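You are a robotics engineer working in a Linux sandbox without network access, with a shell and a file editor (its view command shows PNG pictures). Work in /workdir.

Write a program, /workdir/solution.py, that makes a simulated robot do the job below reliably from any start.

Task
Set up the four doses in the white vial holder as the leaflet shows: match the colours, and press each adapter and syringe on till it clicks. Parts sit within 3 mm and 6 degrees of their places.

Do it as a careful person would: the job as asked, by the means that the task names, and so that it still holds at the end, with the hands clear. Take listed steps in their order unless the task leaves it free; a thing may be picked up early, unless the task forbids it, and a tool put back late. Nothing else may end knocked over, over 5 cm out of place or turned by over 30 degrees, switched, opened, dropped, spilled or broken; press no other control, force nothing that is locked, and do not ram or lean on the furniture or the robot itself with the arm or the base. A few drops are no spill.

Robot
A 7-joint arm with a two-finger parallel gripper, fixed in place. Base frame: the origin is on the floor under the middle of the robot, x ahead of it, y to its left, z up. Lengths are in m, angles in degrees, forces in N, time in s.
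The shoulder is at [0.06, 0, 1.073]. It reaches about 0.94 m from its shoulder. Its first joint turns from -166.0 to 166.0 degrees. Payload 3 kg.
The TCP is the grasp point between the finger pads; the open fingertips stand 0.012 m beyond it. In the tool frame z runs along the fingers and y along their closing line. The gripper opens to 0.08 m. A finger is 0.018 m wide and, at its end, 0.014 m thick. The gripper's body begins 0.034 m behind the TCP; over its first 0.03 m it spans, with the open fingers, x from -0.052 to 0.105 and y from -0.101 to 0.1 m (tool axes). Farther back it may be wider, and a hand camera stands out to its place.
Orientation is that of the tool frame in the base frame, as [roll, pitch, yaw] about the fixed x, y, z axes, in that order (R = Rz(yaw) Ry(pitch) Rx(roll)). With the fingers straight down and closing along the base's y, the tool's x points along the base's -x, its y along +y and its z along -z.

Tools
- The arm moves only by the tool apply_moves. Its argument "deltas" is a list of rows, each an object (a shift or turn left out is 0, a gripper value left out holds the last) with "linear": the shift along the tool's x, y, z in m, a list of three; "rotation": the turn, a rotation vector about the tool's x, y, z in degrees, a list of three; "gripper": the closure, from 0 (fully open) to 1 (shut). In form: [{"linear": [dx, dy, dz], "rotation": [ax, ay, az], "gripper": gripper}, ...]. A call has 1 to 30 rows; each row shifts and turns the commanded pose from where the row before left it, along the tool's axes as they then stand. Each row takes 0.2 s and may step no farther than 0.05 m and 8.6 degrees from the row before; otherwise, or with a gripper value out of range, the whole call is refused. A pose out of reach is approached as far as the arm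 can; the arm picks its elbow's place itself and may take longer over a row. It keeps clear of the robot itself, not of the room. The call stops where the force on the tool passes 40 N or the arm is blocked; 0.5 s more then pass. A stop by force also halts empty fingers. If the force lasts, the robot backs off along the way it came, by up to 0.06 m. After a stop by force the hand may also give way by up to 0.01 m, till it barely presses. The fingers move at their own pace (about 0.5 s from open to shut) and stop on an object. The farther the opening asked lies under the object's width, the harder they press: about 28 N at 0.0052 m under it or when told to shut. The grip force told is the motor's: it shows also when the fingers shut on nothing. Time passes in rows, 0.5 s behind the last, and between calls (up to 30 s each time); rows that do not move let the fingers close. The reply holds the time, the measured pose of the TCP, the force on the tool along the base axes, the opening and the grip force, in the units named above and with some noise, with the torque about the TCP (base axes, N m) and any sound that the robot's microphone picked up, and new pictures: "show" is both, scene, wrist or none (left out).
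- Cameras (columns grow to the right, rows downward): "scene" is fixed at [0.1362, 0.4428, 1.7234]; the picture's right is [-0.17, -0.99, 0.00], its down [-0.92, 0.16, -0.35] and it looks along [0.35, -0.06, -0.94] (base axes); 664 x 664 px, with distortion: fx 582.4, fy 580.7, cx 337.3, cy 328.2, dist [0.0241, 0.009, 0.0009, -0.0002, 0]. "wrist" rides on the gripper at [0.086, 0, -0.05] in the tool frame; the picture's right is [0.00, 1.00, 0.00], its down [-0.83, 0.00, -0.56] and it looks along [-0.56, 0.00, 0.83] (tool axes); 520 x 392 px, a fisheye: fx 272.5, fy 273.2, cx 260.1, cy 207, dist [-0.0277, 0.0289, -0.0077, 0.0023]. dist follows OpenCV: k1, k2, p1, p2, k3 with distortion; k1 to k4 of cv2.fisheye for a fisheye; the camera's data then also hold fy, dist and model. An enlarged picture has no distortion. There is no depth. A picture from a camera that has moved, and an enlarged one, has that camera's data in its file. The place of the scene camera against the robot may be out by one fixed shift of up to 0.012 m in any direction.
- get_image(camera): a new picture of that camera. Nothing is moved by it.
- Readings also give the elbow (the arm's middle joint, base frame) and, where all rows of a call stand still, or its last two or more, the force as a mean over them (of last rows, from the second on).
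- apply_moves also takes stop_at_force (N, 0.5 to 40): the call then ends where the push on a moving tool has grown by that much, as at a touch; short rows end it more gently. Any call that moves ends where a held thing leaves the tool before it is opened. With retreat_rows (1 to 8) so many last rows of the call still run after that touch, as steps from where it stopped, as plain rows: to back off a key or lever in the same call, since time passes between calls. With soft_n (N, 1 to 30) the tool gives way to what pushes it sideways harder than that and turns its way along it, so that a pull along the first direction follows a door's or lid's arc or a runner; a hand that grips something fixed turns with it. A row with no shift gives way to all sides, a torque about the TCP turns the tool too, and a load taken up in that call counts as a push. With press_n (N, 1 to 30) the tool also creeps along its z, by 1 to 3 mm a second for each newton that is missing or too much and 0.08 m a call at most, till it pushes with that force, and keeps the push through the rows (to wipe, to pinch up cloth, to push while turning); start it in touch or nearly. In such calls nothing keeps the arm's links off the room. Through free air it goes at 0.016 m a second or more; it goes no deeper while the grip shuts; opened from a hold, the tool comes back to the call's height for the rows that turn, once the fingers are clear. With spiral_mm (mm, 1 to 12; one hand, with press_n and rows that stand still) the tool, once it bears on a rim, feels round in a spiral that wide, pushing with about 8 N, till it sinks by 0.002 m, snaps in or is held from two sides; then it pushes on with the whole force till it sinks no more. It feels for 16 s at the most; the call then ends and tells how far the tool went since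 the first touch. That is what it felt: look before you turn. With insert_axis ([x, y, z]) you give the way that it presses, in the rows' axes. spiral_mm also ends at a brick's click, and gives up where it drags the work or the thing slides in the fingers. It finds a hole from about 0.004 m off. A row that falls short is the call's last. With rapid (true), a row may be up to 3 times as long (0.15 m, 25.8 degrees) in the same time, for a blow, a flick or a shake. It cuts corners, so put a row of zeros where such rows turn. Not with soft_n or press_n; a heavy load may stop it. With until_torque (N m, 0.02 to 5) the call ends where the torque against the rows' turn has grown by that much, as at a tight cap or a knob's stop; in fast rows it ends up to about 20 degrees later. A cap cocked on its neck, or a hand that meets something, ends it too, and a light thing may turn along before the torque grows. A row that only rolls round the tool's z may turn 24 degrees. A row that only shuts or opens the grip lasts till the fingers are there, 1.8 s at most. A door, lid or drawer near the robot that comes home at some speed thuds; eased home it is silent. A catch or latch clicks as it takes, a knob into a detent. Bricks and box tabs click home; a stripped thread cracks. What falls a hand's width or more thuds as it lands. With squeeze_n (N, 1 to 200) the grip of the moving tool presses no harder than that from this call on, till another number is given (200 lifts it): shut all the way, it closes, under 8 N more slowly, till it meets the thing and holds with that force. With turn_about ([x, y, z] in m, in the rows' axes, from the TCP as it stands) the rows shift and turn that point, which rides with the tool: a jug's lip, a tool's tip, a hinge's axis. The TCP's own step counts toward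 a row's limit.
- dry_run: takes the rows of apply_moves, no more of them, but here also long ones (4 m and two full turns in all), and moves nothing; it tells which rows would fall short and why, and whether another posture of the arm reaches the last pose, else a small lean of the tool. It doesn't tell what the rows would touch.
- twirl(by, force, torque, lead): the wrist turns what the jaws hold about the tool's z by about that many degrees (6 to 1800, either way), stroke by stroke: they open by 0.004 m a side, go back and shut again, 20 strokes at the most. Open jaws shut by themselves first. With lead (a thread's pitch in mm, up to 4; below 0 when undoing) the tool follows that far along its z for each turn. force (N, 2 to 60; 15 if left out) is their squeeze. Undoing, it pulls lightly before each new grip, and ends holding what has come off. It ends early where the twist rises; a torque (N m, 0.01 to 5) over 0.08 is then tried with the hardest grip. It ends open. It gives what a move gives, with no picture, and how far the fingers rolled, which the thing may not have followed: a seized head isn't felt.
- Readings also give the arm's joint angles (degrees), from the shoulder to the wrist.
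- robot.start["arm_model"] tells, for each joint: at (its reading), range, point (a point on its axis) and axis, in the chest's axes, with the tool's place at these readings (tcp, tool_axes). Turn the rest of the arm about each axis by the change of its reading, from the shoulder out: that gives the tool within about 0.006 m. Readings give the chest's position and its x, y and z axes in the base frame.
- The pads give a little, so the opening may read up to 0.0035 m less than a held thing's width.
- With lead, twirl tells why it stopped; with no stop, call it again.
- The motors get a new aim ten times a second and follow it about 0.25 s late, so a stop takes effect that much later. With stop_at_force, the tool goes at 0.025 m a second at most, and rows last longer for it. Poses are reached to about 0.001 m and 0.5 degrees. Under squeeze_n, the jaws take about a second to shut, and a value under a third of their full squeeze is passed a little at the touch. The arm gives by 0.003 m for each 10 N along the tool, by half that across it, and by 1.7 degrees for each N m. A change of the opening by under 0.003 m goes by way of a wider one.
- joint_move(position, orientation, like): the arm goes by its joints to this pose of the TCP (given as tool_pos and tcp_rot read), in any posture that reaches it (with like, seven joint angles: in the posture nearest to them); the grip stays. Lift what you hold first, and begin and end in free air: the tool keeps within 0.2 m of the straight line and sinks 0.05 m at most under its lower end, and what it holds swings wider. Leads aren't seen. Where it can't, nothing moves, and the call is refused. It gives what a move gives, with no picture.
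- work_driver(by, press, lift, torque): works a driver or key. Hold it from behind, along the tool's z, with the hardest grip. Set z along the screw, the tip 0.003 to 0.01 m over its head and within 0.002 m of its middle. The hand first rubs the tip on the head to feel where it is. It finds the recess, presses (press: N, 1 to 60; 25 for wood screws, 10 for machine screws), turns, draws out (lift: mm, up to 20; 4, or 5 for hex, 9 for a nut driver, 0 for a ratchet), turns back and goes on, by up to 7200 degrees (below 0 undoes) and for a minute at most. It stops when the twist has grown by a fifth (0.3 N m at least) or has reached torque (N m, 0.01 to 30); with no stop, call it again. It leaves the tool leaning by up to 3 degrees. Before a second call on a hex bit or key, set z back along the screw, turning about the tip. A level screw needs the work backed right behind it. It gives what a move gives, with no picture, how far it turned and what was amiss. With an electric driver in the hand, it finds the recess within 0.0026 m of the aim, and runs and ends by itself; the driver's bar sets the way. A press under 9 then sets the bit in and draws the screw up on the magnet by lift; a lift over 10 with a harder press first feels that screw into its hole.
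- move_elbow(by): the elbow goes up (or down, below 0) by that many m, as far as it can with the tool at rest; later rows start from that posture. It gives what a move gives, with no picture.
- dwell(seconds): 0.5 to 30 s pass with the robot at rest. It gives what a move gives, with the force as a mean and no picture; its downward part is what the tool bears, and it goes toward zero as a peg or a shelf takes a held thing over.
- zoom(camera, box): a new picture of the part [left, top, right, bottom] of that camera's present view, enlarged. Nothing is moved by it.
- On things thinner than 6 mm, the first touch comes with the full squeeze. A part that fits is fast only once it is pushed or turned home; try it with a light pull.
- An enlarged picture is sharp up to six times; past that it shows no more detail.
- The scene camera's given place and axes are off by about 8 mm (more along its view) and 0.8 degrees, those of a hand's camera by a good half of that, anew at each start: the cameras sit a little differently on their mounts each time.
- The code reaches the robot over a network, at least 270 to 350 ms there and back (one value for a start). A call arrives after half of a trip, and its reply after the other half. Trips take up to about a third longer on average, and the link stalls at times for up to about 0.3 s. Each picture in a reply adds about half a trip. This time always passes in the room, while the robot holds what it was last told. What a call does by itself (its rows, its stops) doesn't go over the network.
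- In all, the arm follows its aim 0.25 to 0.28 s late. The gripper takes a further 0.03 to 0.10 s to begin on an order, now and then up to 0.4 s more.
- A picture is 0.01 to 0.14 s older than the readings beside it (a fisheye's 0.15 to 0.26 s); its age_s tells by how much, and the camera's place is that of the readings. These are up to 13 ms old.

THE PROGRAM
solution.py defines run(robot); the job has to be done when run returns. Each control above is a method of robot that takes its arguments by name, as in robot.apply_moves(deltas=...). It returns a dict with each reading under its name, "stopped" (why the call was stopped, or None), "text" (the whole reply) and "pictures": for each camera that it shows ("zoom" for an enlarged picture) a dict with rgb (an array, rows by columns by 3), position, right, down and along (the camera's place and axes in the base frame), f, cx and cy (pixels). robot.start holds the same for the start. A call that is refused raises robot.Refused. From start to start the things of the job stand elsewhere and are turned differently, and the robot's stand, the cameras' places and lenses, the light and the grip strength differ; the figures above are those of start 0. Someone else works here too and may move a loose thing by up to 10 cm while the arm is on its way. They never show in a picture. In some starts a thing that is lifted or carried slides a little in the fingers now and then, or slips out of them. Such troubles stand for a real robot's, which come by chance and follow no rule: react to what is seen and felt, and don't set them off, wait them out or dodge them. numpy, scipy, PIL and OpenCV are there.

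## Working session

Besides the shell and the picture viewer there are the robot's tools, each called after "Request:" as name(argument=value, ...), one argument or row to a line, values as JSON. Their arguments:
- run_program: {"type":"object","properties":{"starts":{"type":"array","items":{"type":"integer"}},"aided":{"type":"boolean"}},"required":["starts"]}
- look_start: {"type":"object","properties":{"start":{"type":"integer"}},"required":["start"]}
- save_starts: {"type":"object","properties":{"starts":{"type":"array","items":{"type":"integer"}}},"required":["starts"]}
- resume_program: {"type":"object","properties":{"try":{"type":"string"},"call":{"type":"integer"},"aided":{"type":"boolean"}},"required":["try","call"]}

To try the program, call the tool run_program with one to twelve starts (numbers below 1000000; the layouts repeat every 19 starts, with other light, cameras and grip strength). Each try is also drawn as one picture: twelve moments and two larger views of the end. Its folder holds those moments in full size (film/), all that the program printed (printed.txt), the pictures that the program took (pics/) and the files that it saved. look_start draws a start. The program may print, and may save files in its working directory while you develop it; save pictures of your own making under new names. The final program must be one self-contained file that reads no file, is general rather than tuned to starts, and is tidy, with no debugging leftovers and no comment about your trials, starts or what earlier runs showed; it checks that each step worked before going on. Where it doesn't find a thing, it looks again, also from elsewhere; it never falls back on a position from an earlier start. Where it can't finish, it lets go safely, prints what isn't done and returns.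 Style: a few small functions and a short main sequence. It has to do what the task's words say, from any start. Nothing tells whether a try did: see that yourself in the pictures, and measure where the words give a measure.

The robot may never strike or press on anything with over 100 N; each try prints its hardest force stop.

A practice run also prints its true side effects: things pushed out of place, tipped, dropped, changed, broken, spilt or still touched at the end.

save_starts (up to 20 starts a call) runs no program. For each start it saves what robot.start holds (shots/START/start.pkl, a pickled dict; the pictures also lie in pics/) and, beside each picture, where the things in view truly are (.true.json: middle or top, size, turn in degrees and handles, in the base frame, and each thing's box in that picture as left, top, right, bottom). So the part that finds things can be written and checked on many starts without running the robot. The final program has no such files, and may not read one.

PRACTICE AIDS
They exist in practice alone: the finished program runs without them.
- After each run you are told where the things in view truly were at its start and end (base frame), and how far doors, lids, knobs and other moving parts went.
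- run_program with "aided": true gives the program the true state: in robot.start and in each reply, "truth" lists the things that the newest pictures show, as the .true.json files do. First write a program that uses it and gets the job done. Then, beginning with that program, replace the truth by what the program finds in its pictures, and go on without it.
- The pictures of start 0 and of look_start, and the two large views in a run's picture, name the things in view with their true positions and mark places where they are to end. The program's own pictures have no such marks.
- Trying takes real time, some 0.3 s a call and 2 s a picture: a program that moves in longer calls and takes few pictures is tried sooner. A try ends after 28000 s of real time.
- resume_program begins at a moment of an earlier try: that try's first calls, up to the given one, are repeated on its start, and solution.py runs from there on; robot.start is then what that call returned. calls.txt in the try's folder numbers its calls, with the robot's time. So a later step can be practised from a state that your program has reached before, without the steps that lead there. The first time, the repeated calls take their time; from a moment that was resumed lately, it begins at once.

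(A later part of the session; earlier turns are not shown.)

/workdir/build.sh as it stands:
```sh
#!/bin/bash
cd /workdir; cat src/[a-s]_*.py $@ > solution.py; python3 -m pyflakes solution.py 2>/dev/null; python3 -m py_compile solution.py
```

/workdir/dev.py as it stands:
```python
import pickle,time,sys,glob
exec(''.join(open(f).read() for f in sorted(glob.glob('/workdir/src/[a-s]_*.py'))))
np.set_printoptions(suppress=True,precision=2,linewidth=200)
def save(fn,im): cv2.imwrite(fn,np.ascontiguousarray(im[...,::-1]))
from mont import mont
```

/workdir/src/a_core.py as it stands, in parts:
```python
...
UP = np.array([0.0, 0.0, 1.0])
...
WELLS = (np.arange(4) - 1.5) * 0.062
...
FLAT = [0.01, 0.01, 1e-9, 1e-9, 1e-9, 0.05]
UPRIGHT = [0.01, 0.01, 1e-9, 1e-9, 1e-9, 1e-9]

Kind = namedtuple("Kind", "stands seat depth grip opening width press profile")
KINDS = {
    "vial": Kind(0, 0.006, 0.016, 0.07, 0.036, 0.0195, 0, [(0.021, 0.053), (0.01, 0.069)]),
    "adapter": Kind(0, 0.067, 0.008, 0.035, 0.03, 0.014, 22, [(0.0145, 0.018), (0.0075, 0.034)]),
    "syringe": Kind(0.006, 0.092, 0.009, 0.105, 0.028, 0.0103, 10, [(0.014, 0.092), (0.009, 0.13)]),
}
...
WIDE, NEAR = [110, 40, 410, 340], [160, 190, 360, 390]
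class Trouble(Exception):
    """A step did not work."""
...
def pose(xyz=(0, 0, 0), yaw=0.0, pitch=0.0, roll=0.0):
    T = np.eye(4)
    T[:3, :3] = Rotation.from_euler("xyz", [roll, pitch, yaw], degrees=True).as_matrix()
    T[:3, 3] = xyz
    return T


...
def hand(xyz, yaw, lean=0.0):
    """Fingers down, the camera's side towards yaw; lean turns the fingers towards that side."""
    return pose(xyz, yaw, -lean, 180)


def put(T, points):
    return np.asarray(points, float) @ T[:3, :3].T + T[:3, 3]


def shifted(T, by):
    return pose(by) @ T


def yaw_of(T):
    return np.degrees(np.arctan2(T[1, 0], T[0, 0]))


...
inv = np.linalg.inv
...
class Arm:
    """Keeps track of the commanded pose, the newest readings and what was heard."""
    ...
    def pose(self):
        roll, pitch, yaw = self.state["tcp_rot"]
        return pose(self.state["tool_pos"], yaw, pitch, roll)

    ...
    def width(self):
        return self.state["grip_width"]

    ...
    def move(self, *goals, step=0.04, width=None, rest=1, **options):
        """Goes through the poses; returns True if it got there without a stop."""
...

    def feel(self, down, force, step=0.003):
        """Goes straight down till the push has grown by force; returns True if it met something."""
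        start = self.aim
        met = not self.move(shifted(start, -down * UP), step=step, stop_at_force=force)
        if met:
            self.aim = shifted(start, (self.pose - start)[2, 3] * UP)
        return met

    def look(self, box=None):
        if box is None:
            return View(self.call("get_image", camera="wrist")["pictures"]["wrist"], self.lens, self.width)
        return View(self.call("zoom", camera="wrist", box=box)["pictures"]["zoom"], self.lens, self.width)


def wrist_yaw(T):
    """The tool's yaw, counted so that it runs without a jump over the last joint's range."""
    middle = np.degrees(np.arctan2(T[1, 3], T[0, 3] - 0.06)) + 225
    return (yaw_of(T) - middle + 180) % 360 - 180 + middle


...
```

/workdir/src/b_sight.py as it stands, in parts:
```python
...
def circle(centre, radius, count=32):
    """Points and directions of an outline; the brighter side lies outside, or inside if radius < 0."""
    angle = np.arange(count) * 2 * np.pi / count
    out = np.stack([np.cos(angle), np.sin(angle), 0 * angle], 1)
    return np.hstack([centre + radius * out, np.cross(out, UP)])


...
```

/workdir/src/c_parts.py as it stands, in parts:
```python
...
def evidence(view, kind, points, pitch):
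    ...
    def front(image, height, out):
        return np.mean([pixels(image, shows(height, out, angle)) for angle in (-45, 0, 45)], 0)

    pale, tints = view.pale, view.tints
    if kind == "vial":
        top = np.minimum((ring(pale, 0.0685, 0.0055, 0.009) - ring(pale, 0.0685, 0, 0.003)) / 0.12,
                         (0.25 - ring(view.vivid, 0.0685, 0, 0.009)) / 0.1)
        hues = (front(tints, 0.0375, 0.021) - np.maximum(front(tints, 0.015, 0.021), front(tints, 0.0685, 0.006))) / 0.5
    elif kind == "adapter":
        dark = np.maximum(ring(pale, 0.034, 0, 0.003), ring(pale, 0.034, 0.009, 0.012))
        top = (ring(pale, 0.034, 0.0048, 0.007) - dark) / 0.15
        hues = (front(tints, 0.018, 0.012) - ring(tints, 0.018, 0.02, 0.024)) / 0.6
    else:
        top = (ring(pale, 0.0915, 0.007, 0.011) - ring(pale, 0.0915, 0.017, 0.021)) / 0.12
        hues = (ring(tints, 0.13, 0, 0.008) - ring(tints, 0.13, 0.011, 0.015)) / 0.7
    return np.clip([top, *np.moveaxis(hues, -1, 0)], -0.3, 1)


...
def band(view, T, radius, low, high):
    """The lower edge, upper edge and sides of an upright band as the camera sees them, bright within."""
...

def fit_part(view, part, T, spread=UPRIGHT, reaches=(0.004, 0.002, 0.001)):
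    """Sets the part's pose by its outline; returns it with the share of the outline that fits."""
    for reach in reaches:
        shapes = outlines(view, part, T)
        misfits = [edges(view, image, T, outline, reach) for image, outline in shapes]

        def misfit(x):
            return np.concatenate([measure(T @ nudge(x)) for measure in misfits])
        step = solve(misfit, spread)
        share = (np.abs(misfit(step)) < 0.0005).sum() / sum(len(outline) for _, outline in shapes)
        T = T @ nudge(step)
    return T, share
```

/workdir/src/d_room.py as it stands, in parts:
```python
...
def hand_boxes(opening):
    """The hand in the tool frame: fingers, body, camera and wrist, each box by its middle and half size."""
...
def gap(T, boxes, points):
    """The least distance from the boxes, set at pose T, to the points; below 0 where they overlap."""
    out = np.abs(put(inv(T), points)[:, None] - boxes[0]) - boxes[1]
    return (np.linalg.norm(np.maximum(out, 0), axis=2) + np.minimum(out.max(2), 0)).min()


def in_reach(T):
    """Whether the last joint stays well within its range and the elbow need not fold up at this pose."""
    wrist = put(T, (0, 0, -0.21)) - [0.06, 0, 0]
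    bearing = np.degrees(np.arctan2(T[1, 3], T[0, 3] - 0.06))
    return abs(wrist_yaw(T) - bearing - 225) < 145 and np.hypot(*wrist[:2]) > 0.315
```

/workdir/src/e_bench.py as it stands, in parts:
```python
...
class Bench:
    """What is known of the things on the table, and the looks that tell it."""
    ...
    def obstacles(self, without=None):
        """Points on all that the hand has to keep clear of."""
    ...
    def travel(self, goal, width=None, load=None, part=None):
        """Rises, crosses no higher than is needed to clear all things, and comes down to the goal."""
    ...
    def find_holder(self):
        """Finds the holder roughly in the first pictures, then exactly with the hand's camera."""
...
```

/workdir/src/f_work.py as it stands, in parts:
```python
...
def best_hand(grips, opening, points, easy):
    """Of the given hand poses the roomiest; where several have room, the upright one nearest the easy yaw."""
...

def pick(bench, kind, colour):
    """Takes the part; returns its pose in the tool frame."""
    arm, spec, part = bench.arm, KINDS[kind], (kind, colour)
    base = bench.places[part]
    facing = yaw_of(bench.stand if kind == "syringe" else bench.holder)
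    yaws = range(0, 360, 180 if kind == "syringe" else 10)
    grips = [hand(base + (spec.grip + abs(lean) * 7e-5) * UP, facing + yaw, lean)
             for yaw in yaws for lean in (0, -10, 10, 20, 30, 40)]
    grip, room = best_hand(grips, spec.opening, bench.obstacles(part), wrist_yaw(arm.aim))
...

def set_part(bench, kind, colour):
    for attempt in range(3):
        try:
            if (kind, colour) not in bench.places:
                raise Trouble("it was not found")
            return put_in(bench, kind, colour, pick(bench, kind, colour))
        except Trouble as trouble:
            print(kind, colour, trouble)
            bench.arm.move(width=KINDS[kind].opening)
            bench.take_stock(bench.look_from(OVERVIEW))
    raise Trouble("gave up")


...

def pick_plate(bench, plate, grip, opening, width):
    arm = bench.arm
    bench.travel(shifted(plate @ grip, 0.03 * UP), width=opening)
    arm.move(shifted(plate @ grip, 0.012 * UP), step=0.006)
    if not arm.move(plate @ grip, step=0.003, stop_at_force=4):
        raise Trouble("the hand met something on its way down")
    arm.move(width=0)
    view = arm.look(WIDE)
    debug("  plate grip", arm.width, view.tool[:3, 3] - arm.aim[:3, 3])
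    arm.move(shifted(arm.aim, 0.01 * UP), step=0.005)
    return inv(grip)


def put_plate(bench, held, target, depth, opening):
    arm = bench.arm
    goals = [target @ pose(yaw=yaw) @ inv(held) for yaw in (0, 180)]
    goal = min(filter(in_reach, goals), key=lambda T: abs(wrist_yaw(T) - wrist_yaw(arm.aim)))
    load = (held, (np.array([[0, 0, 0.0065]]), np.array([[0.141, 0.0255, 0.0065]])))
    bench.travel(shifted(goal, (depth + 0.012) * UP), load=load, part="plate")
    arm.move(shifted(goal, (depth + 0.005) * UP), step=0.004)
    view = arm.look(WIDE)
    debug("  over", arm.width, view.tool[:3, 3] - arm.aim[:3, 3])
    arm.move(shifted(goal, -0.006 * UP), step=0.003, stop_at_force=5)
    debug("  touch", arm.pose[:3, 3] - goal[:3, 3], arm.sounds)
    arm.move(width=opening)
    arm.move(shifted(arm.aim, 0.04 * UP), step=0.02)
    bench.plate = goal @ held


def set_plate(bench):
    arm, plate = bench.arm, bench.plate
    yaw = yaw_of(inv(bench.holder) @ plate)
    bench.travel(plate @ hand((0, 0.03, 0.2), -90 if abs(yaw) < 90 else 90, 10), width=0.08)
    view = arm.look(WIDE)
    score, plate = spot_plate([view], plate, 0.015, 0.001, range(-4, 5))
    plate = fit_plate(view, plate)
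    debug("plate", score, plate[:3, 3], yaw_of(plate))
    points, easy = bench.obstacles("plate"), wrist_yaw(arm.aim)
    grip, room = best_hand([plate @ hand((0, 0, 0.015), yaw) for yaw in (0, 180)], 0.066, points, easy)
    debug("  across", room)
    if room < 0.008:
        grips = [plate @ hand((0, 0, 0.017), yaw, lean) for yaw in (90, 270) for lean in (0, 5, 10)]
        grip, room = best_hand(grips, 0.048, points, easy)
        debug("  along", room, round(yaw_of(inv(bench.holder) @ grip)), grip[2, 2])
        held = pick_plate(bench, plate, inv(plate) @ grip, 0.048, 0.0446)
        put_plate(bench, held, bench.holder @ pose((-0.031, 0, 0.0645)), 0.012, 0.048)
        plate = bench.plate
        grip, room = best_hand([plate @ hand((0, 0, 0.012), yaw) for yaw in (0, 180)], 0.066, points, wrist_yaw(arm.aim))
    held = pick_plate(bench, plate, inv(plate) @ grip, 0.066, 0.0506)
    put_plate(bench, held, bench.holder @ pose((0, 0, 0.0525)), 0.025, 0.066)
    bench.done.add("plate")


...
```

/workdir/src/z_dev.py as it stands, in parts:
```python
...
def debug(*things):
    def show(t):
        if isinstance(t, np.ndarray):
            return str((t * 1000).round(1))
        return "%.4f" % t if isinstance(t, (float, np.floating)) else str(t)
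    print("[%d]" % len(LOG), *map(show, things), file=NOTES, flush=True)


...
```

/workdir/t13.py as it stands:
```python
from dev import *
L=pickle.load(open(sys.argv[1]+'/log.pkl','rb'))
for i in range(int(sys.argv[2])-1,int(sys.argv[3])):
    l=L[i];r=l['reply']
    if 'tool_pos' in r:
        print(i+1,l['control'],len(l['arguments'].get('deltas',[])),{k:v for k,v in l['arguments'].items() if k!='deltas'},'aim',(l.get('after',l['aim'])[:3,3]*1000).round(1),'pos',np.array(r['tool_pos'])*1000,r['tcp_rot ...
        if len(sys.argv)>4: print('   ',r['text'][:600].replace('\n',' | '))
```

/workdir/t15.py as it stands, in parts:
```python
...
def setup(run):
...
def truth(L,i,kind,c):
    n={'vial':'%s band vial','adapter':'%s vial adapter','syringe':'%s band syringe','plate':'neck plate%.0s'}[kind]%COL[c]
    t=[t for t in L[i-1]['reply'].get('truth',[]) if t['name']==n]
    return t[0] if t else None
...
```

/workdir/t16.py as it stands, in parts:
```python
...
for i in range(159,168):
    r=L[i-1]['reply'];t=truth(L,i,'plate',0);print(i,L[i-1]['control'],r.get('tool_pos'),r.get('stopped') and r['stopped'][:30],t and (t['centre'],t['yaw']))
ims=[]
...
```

View /workdir/tmp/m.png

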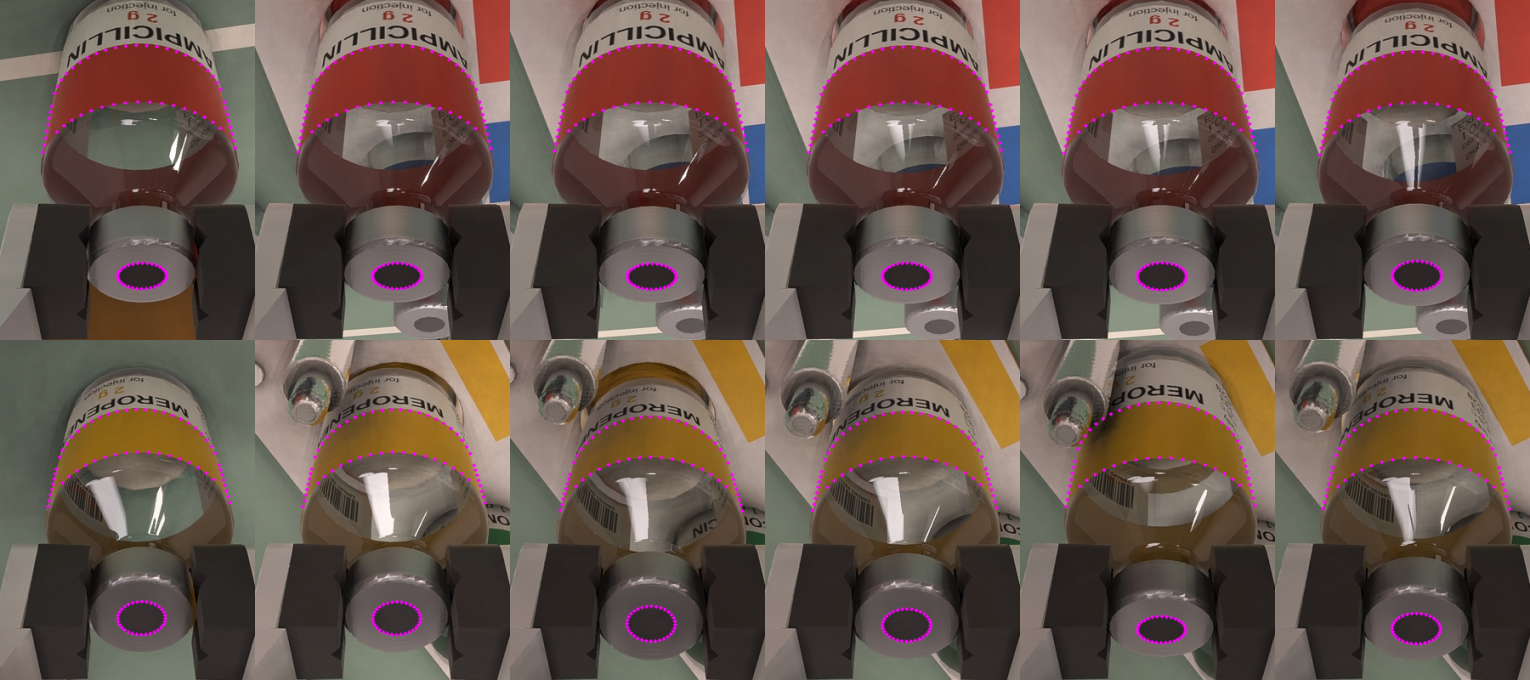

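```bash
cd /workdir && python3 - <<'EOF'
import os;os.chdir('/workdir')
s=open('src/a_core.py').read()
s=s.replace('''    def feel(self''','''    def ease(self, goal, stages=3):
        """Comes to the goal in stages, each starting from the measured pose, which makes up for friction."""
        for left in range(stages, 0, -1):
            self.aim = self.pose
            if not self.move(shifted(goal, (self.aim - goal)[2, 3] * (1 - 1 / left) * UP), step=0.004, rest=0):
                raise Trouble("the arm was stopped")
        self.aim = self.pose

    def feel(self''')
old=s[s.index("    def feel(self"):s.index("    def look(")]
s=s.replace(old,'''    def feel(self, goal, force, step=0.003):
        """Goes down to the goal, or till the push has grown by force; returns True if it met something."""
        met = not self.move(goal, step=step, stop_at_force=force)
        if met:
            self.aim = shifted(goal, (self.pose - goal)[2, 3] * UP)
        return met

    def rise(self, height, step=0.02):
        return self.move(shifted(self.aim, height * UP), step=step, rest=0)

''')
s=s.replace("UPRIGHT = [0.01, 0.01, 1e-9, 1e-9, 1e-9, 1e-9]","UPRIGHT = [0.01, 0.01, 1e-9, 1e-9, 1e-9, 1e-9]\nIN_HAND = [0.003, 0.001, 0.003, 0.005, 0.05, 1e-9]")
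s=s.replace('''"vial": Kind(0, 0.006, 0.016, 0.07, 0.036, 0.0195, 0,''','''"vial": Kind(0, 0.006, 0.016, 0.07, 0.036, 0.0195, 12,''')
s=s.replace("0.028, 0.0103, 10,","0.028, 0.0103, 12,")
open('src/a_core.py','w').write(s)

s=open('src/c_parts.py').read()
old=s[s.index('    if kind == "adapter":\n        lower'):s.index("def fit_part")]
s=s.replace(old,'''    if kind == "adapter":
        lower, _, sides = band(view, T, 0.0144, 0.0006, 0.0165)
        return [(strength, np.vstack([lower, sides, band(view, T, 0.0075, 0, 0.021)[1]]))]
    return [(strength, circle([0, 0, 0.13], -0.009))]


''')
open('src/c_parts.py','w').write(s)

s=open('src/f_work.py').read()
old=s[s.index("def pick(bench"):s.index("def set_part")]
s=s.replace(old,'''def pick(bench, part):
    """Takes the part; returns its pose in the tool frame."""
    arm, spec, base = bench.arm, KINDS[part[0]], bench.places[part]
    facing = yaw_of(bench.stand if part[0] == "syringe" else bench.holder)
    grips = [hand(base + (spec.grip + abs(lean) * 7e-5) * UP, facing + yaw, lean)
             for yaw in range(0, 360, 180 if part[0] == "syringe" else 10) for lean in (0, -10, 10, 20, 30, 40)]
    grip, room = best_hand(grips, spec.opening, bench.obstacles(part), wrist_yaw(arm.aim))
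    debug("pick", part, round(yaw_of(inv(bench.holder) @ grip)), round(np.degrees(np.arcsin(grip[2, 0]))), room)
    bench.travel(shifted(grip, 0.05 * UP), width=0.06)
    stands, share = fit_part(arm.look(WIDE), part, pose(base, yaw_of(grip)))
    debug("  hover", share, stands[:3, 3] - base)
    if share < 0.4:
        raise Trouble("it is no longer where it was seen")
    grip = shifted(grip, stands[:3, 3] - base)
    arm.move(shifted(grip, 0.035 * UP), width=spec.opening, rest=2)
    arm.aim = arm.pose
    if arm.feel(grip, 4, 0.005):
        raise Trouble("the hand met something on its way down")
    arm.move(width=0)
    held = measure(arm, part, inv(grip) @ stands)
    del bench.places[part]
    arm.rise(0.065 if part[0] == "syringe" else 0.01, 0.01)
    return held


def measure(arm, part, held):
    """Where the part now sits in the fingers."""
    view = arm.look(NEAR)
    if abs(arm.width - KINDS[part[0]].width) > 0.003:
        raise Trouble("it is not in the fingers")
    if part[0] == "syringe":
        return held
    seen, share = fit_part(view, part, view.tool @ held, IN_HAND, (0.005, 0.003, 0.002, 0.001))
    now = inv(view.tool) @ seen
    change = inv(held) @ now
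    debug("  held", arm.width, share, change[:3, 3], "tilt %.1f" % np.degrees(change[0, 2]))
    return now


def put_in(bench, part, held):
    arm, spec, seat = bench.arm, KINDS[part[0]], bench.seat(*part)
    yaws = range(0, 360, 180 if part[0] == "syringe" else 10)
    goals = [pose(seat, yaw_of(bench.holder) + yaw) @ inv(held) for yaw in yaws]
    goal, room = best_hand(goals, spec.opening, bench.obstacles(), wrist_yaw(arm.aim))
    target = goal @ held
    radius, height = np.max(spec.profile, 0)
    load = (held, (np.array([[0, 0, height / 2]]), np.array([[radius, radius, height / 2]])))
    bench.travel(shifted(goal, (spec.depth + 0.018) * UP), load=load)
    for attempt in range(4):
        held = measure(arm, part, held)
        goal = target @ inv(held) @ OFFSET(part, attempt)
        arm.ease(shifted(goal, (spec.depth + 0.003) * UP))
        debug("  over", round(yaw_of(inv(bench.holder) @ goal)), room, (arm.pose - goal)[:2, 3])
        arm.sounds.clear()
        arm.feel(shifted(goal, -0.016 * UP), spec.press)
        held = measure(arm, part, held)
        left = (inv(target) @ arm.pose @ held)[:3, 3]
        debug("  pressed", left, arm.sounds)
        if arm.sounds or (part[0] == "vial" and left[2] < 0.003):
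            break
        arm.move(shifted(goal, (spec.depth + 0.018) * UP), step=0.005)
    arm.move(width=spec.opening)
    arm.rise(0.04)
    debug("  end", arm.sounds)
    bench.places[part] = seat
    bench.done.add(part)


def OFFSET(part, attempt):
    return np.eye(4)


''')
s=s.replace("put_in(bench, kind, colour, pick(bench, kind, colour))","put_in(bench, (kind, colour), pick(bench, (kind, colour)))")
s=s.replace('''            bench.arm.move(width=KINDS[kind].opening)
''','''            bench.arm.move(width=KINDS[kind].opening)
            bench.arm.rise(0.05)
''')
old=s[s.index("def pick_plate"):s.index("def set_plate")]
s=s.replace(old,'''def pick_plate(bench, plate, grip, opening, width):
    arm, goal = bench.arm, plate @ grip
    bench.travel(shifted(goal, 0.03 * UP), width=opening)
    arm.ease(shifted(goal, 0.012 * UP))
    debug("  plate over", (arm.pose - goal)[:2, 3])
    if arm.feel(goal, 4):
        arm.rise(0.03)
        raise Trouble("the hand met something on its way down")
    arm.move(width=0)
    view = arm.look(WIDE)
    debug("  plate grip", arm.width, (view.tool - goal)[:3, 3])
    arm.rise(0.01, 0.005)
    return inv(grip)


def put_plate(bench, held, target, depth, opening):
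    arm = bench.arm
    goals = [target @ pose(yaw=yaw) @ inv(held) for yaw in (0, 180)]
    goal = min(filter(in_reach, goals), key=lambda T: abs(wrist_yaw(T) - wrist_yaw(arm.aim)))
    load = (held, (np.array([[0, 0, 0.0065]]), np.array([[0.141, 0.0255, 0.0065]])))
    bench.travel(shifted(goal, (depth + 0.015) * UP), load=load, part="plate")
    view = arm.look(WIDE)
    arm.ease(shifted(goal, (depth + 0.002) * UP))
    debug("  over", arm.width, (arm.pose - goal)[:2, 3])
    arm.feel(shifted(goal, -0.006 * UP), 6)
    debug("  touch", (arm.pose - goal)[:3, 3], arm.sounds)
    arm.move(width=opening)
    arm.rise(0.04)
    bench.plate = goal @ held


''')
s=s.replace("0.0525)), 0.025, 0.066)","0.0525)), 0.018, 0.066)")
open('src/f_work.py','w').write(s)
EOF
cat > tmp/x_offsets.py <<'EOF'


def OFFSET(part, attempt):
    if part[0] == "vial":
        return np.eye(4)
    d = [0.004, 0.003, 0.002, 0.0][attempt] * (1 if part[1] < 2 else -1)
    return pose((d, 0, 0) if part[1] % 2 else (0, d, 0))
EOF
./build.sh tmp/x_offsets.py src/z_dev.py
```

```text
(no output)
```

Request:
run_program(
  starts=[8],
  aided=true,
)

```text
start 8: the program ran to its end; ended at 274 s after 124 calls; force stops 1, the hardest at 43 N; side effects: none; picture: runs/014_start8/film.png
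truly, at the start (base frame, m): neck plate middle [0.583, 0.14, 0.746], turned -70.0 degrees; blue band vial middle [0.295, 0.272, 0.775], turned -154.0 degrees; red band vial middle [0.44, 0.319, 0.775], turned -13.0 degrees; green band vial middle [0.387, 0.184, 0.775], turned -40.0 degrees; yellow band vial middle [0.303, 0.138, 0.775], turned -29.0 degrees; blue vial adapter middle [0.361, 0.033, 0.757], turned 13.0 degrees; blue band syringe middle [0.583, -0.166, 0.811], turned -94.0 degrees; red vial adapter middle [0.306, -0.113, 0.757], turned 84.0 degrees; red band syringe middle [0.473, -0.159, 0.811], turned -94.0 degrees; green vial adapter middle [0.361, -0.033, 0.757], turned -39.0 degrees; green band syringe middle [0.529, -0.163, 0.811], turned -94.0 degrees; yellow vial adapter middle [0.278, 0.019, 0.757], turned 24.0 degrees; yellow band syringe middle [0.416, -0.154, 0.811], turned -94.0 degrees; red tape gun middle [0.436, 0.449, 0.769], turned 10.0 degrees; dose leaflet middle [0.775, 0.121, 0.873], turned -92.0 degrees
truly, at the end (base frame, m): neck plate middle [0.583, 0.14, 0.746], turned -70.0 degrees; blue band vial middle [0.457, 0.148, 0.78], turned -179.0 degrees; red band vial middle [0.457, 0.094, 0.794], turned -8.0 degrees; green band vial middle [0.387, 0.184, 0.775], turned -40.0 degrees; yellow band vial middle [0.303, 0.138, 0.775], turned -29.0 degrees; blue vial adapter middle [0.361, 0.033, 0.757], turned 13.0 degrees; blue band syringe middle [0.583, -0.166, 0.811], turned -94.0 degrees; red vial adapter middle [0.306, -0.113, 0.757], turned 84.0 degrees; red band syringe middle [0.473, -0.159, 0.811], turned -94.0 degrees; green vial adapter middle [0.361, -0.033, 0.757], turned -39.0 degrees; green band syringe middle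 [0.529, -0.163, 0.811], turned -94.0 degrees; yellow vial adapter middle [0.278, 0.019, 0.757], turned 24.0 degrees; yellow band syringe middle [0.416, -0.154, 0.811], turned -94.0 degrees; syringe stand middle [0.5, -0.16, 0.76], turned -94.0 degrees
truly, parts that move: left spill locker door turns from 0 (shut) to 105 (open) degrees: 0 at the start, 0 to 0 on the way, 0 at the end; brown ward carton right bottom flap turns from 90 (shut) to 0 (open) degrees: -0 at the start, -0 to -0 on the way, -0 at the end; brown ward carton right wall turns from 90 (shut) to 0 (open) degrees: 2 at the start, 2 to 2 on the way, 2 at the end
vial 1 the arm was stopped
vial 1 it was not found
vial 1 it was not found
Not done: gave up
```

```bash
cd /workdir && cut -c1-250 runs/014_start8/notes.txt | head -50; python3 t13.py runs/014_start8 35 40 | cut -c1-330
```

```text
[24] holder [456.4  60.8 740. ] -89.9401 0.0001 [-1.6 -1.   5.6  1.  -8.5 -6.5]
[24] plate 0.5393
[24] vial [0.78, 0.84, 0.79, 0.85]
[24] adapter [0.93, 0.92, 0.93, 0.93]
[24] syringe [0.89, 0.88, 0.88, 0.89]
[24] pick ('vial', 0) -10 0 0.0507
[26]   hover 0.9205 [ 2.5 -0.6  0. ]
[30]   held 0.0194 0.9773 [-0.7 -0.3  1.2] tilt -1.2
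[33]   held 0.0194 0.9886 [0. 0. 0.] tilt 0.0
[36]   over -10 0.0229 [ 0.8 -0.4]
[38]   held 0.0194 0.9886 [ 0.5 -0.  -0. ] tilt -0.5
[38]   pressed [ 1.5 -0.2 15.2] []
[40]   held 0.0194 0.9773 [-0.  0.  0.] tilt 0.1
[43]   over -10 0.0229 [0.8 0.1]
[45]   held 0.0194 0.9773 [-0.3 -0.3 -0. ] tilt 0.1
[45]   pressed [-0.8 -0.5 15.8] []
[47]   held 0.0194 0.9886 [-0.1  0.1  0.1] tilt 0.1
[50]   over -10 0.0229 [0.9 0.3]
[52]   held 0.0194 0.9886 [ 0.1  0.  -0.1] tilt -0.1
[52]   pressed [-0.7  1.2 16. ] []
[54]   held 0.0194 0.9886 [-0.1  0.   0. ] tilt 0.2
[57]   over -10 0.0229 [-0.3  0.5]
[59]   held 0.0194 0.9773 [ 0.  -0.1 -0.1] tilt -0.1
[59]   pressed [-0.6 -0.2 15.7] []
[62]   end []
[62] pick ('vial', 1) -10 0 0.0472
[64]   hover 0.9545 [ 1.5 -0.9  0. ]
[68]   held 0.0195 1.0000 [0.8 1.7 0.2] tilt -1.0
[71]   held 0.0195 1.0000 [2.9 0.  0.2] tilt -2.6
[74] STOP stopped in row 3: the force on the tool passed its limit at 43 N (the readings are from after the stop); the commanded pose is now the measured one
[90] plate 0.5277
[90] vial [0.4, 0.46, 0.88, 0.75]
[90] adapter [0.9, 0.9, 0.9, 0.9]
[90] syringe [0.85, 0.86, 0.85, 0.89]
[106] plate 0.5305
[106] vial [0.39, 0.45, 0.87, 0.75]
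[106] adapter [0.9, 0.9, 0.9, 0.9]
[106] syringe [0.85, 0.86, 0.85, 0.89]
[122] plate 0.5317
[122] vial [0.4, 0.48, 0.86, 0.75]
[122] adapter [0.9, 0.9, 0.9, 0.9]
[122] syringe [0.85, 0.86, 0.85, 0.87]
35 apply_moves 2 {} aim [456.3 151.6 839. ] pos [457.2 151.2 837.7] [179.9, 1.2, -100.0] [28.3, 7.7, -6.8, 151.9, 5.8, 20.0, -64.0] [-0.1, 0.2, -0.5] 0.0194 None
36 apply_moves 2 {} aim [456.3 151.6 833.8] pos [457.1 151.2 834. ] [179.9, 1.2, -100.0] [28.2, 8.4, -6.6, 151.8, 6.2, 19.3, -64.3] [-0.1, 0.2, -0.1] 0.0194 None
37 apply_moves 13 {'stop_at_force': 12} aim [455.9 150.7 830. ] pos [455.9 150.7 830. ] [180.0, 1.2, -99.9] [28.0, 9.0, -6.4, 152.0, 6.4, 18.6, -64.4] [0.2, -2.9, 1.2] 0.0194 stopped in row 4: the force on the tool changed by as much as was asked; the commanded pose now lies on the row's line, as far along as the tool got
39 apply_moves 5 {} aim [456.3 151.6 848.8] pos [455.9 150.7 848.2] [179.9, 1.2, -99.9] [28.1, 5.7, -6.9, 152.3, 4.8, 21.6, -63.2] [-0.3, 0.4, -1.2] 0.0194 None
```

```bash
cd /workdir && cat > t17.py <<'EOF'
from t15 import *
L,lens,H=setup(sys.argv[1])
kind,c=sys.argv[2],int(sys.argv[3])
for i in range(int(sys.argv[4]),int(sys.argv[5])+1):
    r=L[i-1]['reply'];t=truth(L,i,kind,c)
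    print(i,L[i-1]['control'][:5],r.get('tool_pos'),r.get('grip_width'),r.get('force'),r.get('heard',''),'S' if r.get('stopped') else '',t and (t['centre'],t['tilt'],t['yaw']))
print('seat',put(H,(WELLS[c],0,0))*1000)
EOF
python3 t17.py runs/014_start8 vial 0 29 62; python3 t17.py runs/014_start8 vial 1 67 76
```

```text
29 apply [0.2947, 0.2689, 0.809] 0.0194 [-0.2, 0.9, 0.7]   ([0.295, 0.272, 0.775], 0, -154.0)
30 zoom None None None   ([0.295, 0.272, 0.775], 0, -154.0)
31 apply [0.2948, 0.2699, 0.8188] 0.0194 [1.0, 0.5, 0.0]   ([0.296, 0.273, 0.784], 0, -154.0)
32 apply [0.4549, 0.1507, 0.8508] 0.0194 [0.5, -0.1, -1.2]   ([0.456, 0.154, 0.816], 1, -154.0)
33 zoom None None None   ([0.456, 0.154, 0.816], 1, -154.0)
34 apply [0.4574, 0.1513, 0.8443] 0.0194 [0.1, -0.2, -1.1]   ([0.458, 0.155, 0.81], 1, -154.0)
35 apply [0.4572, 0.1512, 0.8377] 0.0194 [-0.1, 0.2, -0.5]   ([0.458, 0.155, 0.804], 1, -154.0)
36 apply [0.4571, 0.1512, 0.834] 0.0194 [-0.1, 0.2, -0.1]   ([0.458, 0.155, 0.8], 1, -154.0)
37 apply [0.4559, 0.1507, 0.83] 0.0194 [0.2, -2.9, 1.2]  S ([0.456, 0.154, 0.796], 1, -154.0)
38 zoom None None None   ([0.456, 0.154, 0.796], 1, -154.0)
39 apply [0.4559, 0.1507, 0.8482] 0.0194 [-0.3, 0.4, -1.2]   ([0.456, 0.154, 0.814], 1, -154.0)
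40 zoom None None None   ([0.456, 0.154, 0.814], 1, -154.0)
41 apply [0.4566, 0.1521, 0.8443] 0.0194 [-0.5, -0.8, -1.2]   ([0.457, 0.156, 0.81], 1, -154.0)
42 apply [0.456, 0.1515, 0.8388] 0.0194 [-0.1, 1.0, -0.6]   ([0.457, 0.155, 0.804], 1, -154.0)
43 apply [0.4571, 0.1517, 0.8341] 0.0194 [0.1, 0.4, -0.2]   ([0.458, 0.155, 0.8], 1, -154.0)
44 apply [0.456, 0.1519, 0.8306] 0.0194 [-0.7, -0.3, 3.1]  S ([0.456, 0.156, 0.796], 2, -154.0)
45 zoom None None None   ([0.457, 0.156, 0.796], 2, -154.0)
46 apply [0.4558, 0.1515, 0.8482] 0.0194 [0.3, -0.7, -0.1]   ([0.457, 0.155, 0.814], 1, -154.0)
47 zoom None None None   ([0.457, 0.155, 0.814], 1, -154.0)
48 apply [0.4561, 0.1519, 0.8442] 0.0194 [-0.2, -0.4, -0.3]   ([0.457, 0.155, 0.81], 1, -154.0)
49 apply [0.4562, 0.1509, 0.8388] 0.0194 [-0.8, 0.0, -0.7]   ([0.457, 0.155, 0.804], 1, -154.0)
50 apply [0.4572, 0.1519, 0.8329] 0.0194 [0.5, 0.1, -0.8]   ([0.458, 0.156, 0.798], 1, -154.0)
51 apply [0.4576, 0.152, 0.8308] 0.0194 [-1.3, -0.5, 0.8]  S ([0.458, 0.156, 0.796], 1, -154.0)
52 zoom None None None   ([0.458, 0.156, 0.796], 1, -154.0)
53 apply [0.4564, 0.1509, 0.8471] 0.0194 [0.1, -0.7, -0.9]   ([0.457, 0.155, 0.813], 1, -154.0)
54 zoom None None None   ([0.457, 0.155, 0.813], 1, -154.0)
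55 apply [0.4559, 0.1521, 0.8427] 0.0194 [-0.4, 0.3, -0.3]   ([0.457, 0.156, 0.808], 1, -154.0)
56 apply [0.4567, 0.1512, 0.8383] 0.0194 [-0.8, -0.7, -1.1]   ([0.457, 0.155, 0.804], 1, -155.0)
57 apply [0.456, 0.1521, 0.8344] 0.0194 [1.4, 0.1, -0.4]   ([0.457, 0.156, 0.8], 1, -154.0)
58 apply [0.4563, 0.152, 0.8305] 0.0194 [0.0, -0.2, 1.2]  S ([0.457, 0.156, 0.796], 1, -154.0)
59 zoom None None None   ([0.457, 0.156, 0.796], 1, -154.0)
60 apply [0.4569, 0.1519, 0.8496] 0.0194 [0.2, -0.2, 0.0]   ([0.457, 0.156, 0.815], 1, -154.0)
61 apply [0.4569, 0.152, 0.8495] 0.0363 [-1.6, 0.2, 1.2]   ([0.458, 0.125, 0.782], 90, -177.0)
62 apply [0.4573, 0.1522, 0.8887] 0.0363 [-0.8, 0.3, -0.3]   ([0.458, 0.125, 0.782], 90, -177.0)
seat [456.31 153.76 740.  ]
67 apply [0.4377, 0.3182, 0.8106] 0.0195 [0.2, 1.4, -0.8]   ([0.439, 0.32, 0.775], 2, -13.0)
68 zoom None None None   ([0.439, 0.32, 0.775], 2, -13.0)
69 apply [0.4386, 0.3188, 0.8197] 0.0195 [0.1, 0.3, -0.8]   ([0.44, 0.32, 0.784], 2, -13.0)
70 apply [0.4551, 0.0865, 0.8492] 0.0195 [-0.7, -3.4, 5.2]   ([0.455, 0.087, 0.814], 1, -12.0)
71 zoom None None None   ([0.455, 0.087, 0.814], 1, -12.0)
72 apply [0.4583, 0.0908, 0.8502] 0.0195 [-1.2, -5.4, 15.0]   ([0.457, 0.089, 0.815], 6, -12.0)
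73 apply [0.4586, 0.0908, 0.8497] 0.0195 [-0.1, -9.3, 29.9]   ([0.458, 0.089, 0.815], 7, -12.0)
74 apply [0.4598, 0.0901, 0.8498] 0.0195 [-1.0, -1.6, 2.9]  S ([0.459, 0.087, 0.815], 8, -12.0)
75 apply [0.4598, 0.09, 0.8496] 0.0361 [0.0, -0.7, 1.2]   ([0.457, 0.094, 0.794], 29, -8.0)
76 apply [0.4608, 0.0897, 0.8977] 0.0361 [-0.5, 0.0, -0.1]   ([0.457, 0.094, 0.794], 29, -8.0)
seat [456.38  91.76 740.  ]
```

```bash
cd /workdir && cat > tmp/x_geom.py <<'EOF'


def run(robot):
    bench = Bench(Arm(robot))
    arm = bench.arm
    bench.find_holder()
    for part in (("vial", 1), ("vial", 0), ("adapter", 0), ("adapter", 2), ("syringe", 3), ("syringe", 0)):
        spec, base = KINDS[part[0]], bench.places[part]
        facing = yaw_of(bench.stand if part[0] == "syringe" else bench.holder)
        for yaw in ((0, 180) if part[0] == "syringe" else (-180, -90, 0)):
            grip = hand(base + spec.grip * UP, facing + yaw)
            opening = 0.028 if part[0] == "syringe" else 0.04
            if not in_reach(grip) or gap(grip, hand_boxes(opening), bench.obstacles(part)) < 0.004:
                grip = shifted(grip, 0.04 * UP)
                if not in_reach(grip):
                    continue
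            bench.travel(shifted(grip, 0.05 * UP), width=opening)
            arm.look([160, 120, 360, 320])
            debug("view", part, yaw, "hover")
            arm.feel(grip, 4, 0.005)
            arm.move(rest=1)
            arm.look(NEAR)
            debug("view", part, yaw, "grip")
            if part[0] == "syringe":
                arm.look(WIDE)
            arm.rise(0.05)
    pick(bench, ("syringe", 3))
    arm.rise(0.02)
    arm.look(NEAR), arm.look(WIDE), arm.look()
EOF
./build.sh tmp/x_geom.py src/z_dev.py
```

```text
(no output)
```

Request:
run_program(
  starts=[0],
  aided=true,
)

```text
start 0: the program ran to its end; ended at 256 s after 123 calls; force stops 0; side effects: dk yellow syringe is still touched; picture: runs/015_start0/film.png
truly, at the start (base frame, m): neck plate middle [0.534, 0.578, 0.746], turned -44.0 degrees; blue band vial middle [0.343, 0.455, 0.775], turned -144.0 degrees; red band vial middle [0.198, 0.53, 0.775], turned -67.0 degrees; green band vial middle [0.389, 0.726, 0.775], turned -62.0 degrees; yellow band vial middle [0.278, 0.63, 0.775], turned -23.0 degrees; blue vial adapter middle [0.355, 0.345, 0.757], turned -53.0 degrees; blue band syringe middle [0.682, 0.402, 0.811], turned -51.0 degrees; red vial adapter middle [0.306, 0.529, 0.757], turned 39.0 degrees; red band syringe middle [0.597, 0.332, 0.811], turned -51.0 degrees; green vial adapter middle [0.43, 0.264, 0.757], turned 114.0 degrees; green band syringe middle [0.64, 0.367, 0.811], turned -51.0 degrees; yellow vial adapter middle [0.502, 0.145, 0.757], turned 25.0 degrees; yellow band syringe middle [0.551, 0.297, 0.811], turned -51.0 degrees
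truly, at the end (base frame, m): neck plate middle [0.534, 0.578, 0.746], turned -44.0 degrees; blue band vial middle [0.329, 0.404, 0.775], turned -147.0 degrees; red band vial middle [0.198, 0.53, 0.775], turned -67.0 degrees; green band vial middle [0.389, 0.726, 0.775], turned -62.0 degrees; yellow band vial middle [0.278, 0.63, 0.775], turned -23.0 degrees; blue vial adapter middle [0.355, 0.345, 0.757], turned -53.0 degrees; blue band syringe middle [0.682, 0.402, 0.811], turned -51.0 degrees; red vial adapter middle [0.306, 0.529, 0.757], turned 39.0 degrees; red band syringe middle [0.597, 0.332, 0.811], turned -51.0 degrees; green vial adapter middle [0.43, 0.264, 0.757], turned 114.0 degrees; green band syringe middle [0.64, 0.367, 0.811], turned -51.0 degrees; yellow vial adapter middle [0.502, 0.145, 0.757], turned 25.0 degrees; yellow band syringe middle [0.552, 0.297, 0.895], turned -51.0 degrees; syringe stand middle [0.617, 0.349, 0.76], turned -51.0 degrees; left spill locker door middle [0.948, 0.262, 0.925], turned to 0.0 degrees (shut 0.0, open 105.0); dose leaflet middle [0.704, 0.672, 0.873], turned -39.0 degrees
truly, parts that move: left spill locker door turns from 0 (shut) to 105 (open) degrees: 0 at the start, 0 to 0 on the way, 0 at the end; brown ward carton right bottom flap turns from 90 (shut) to 0 (open) degrees: -0 at the start, -0 to -0 on the way, -0 at the end; brown ward carton right wall turns from 90 (shut) to 0 (open) degrees: 2 at the start, 2 to 2 on the way, 2 at the end
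```

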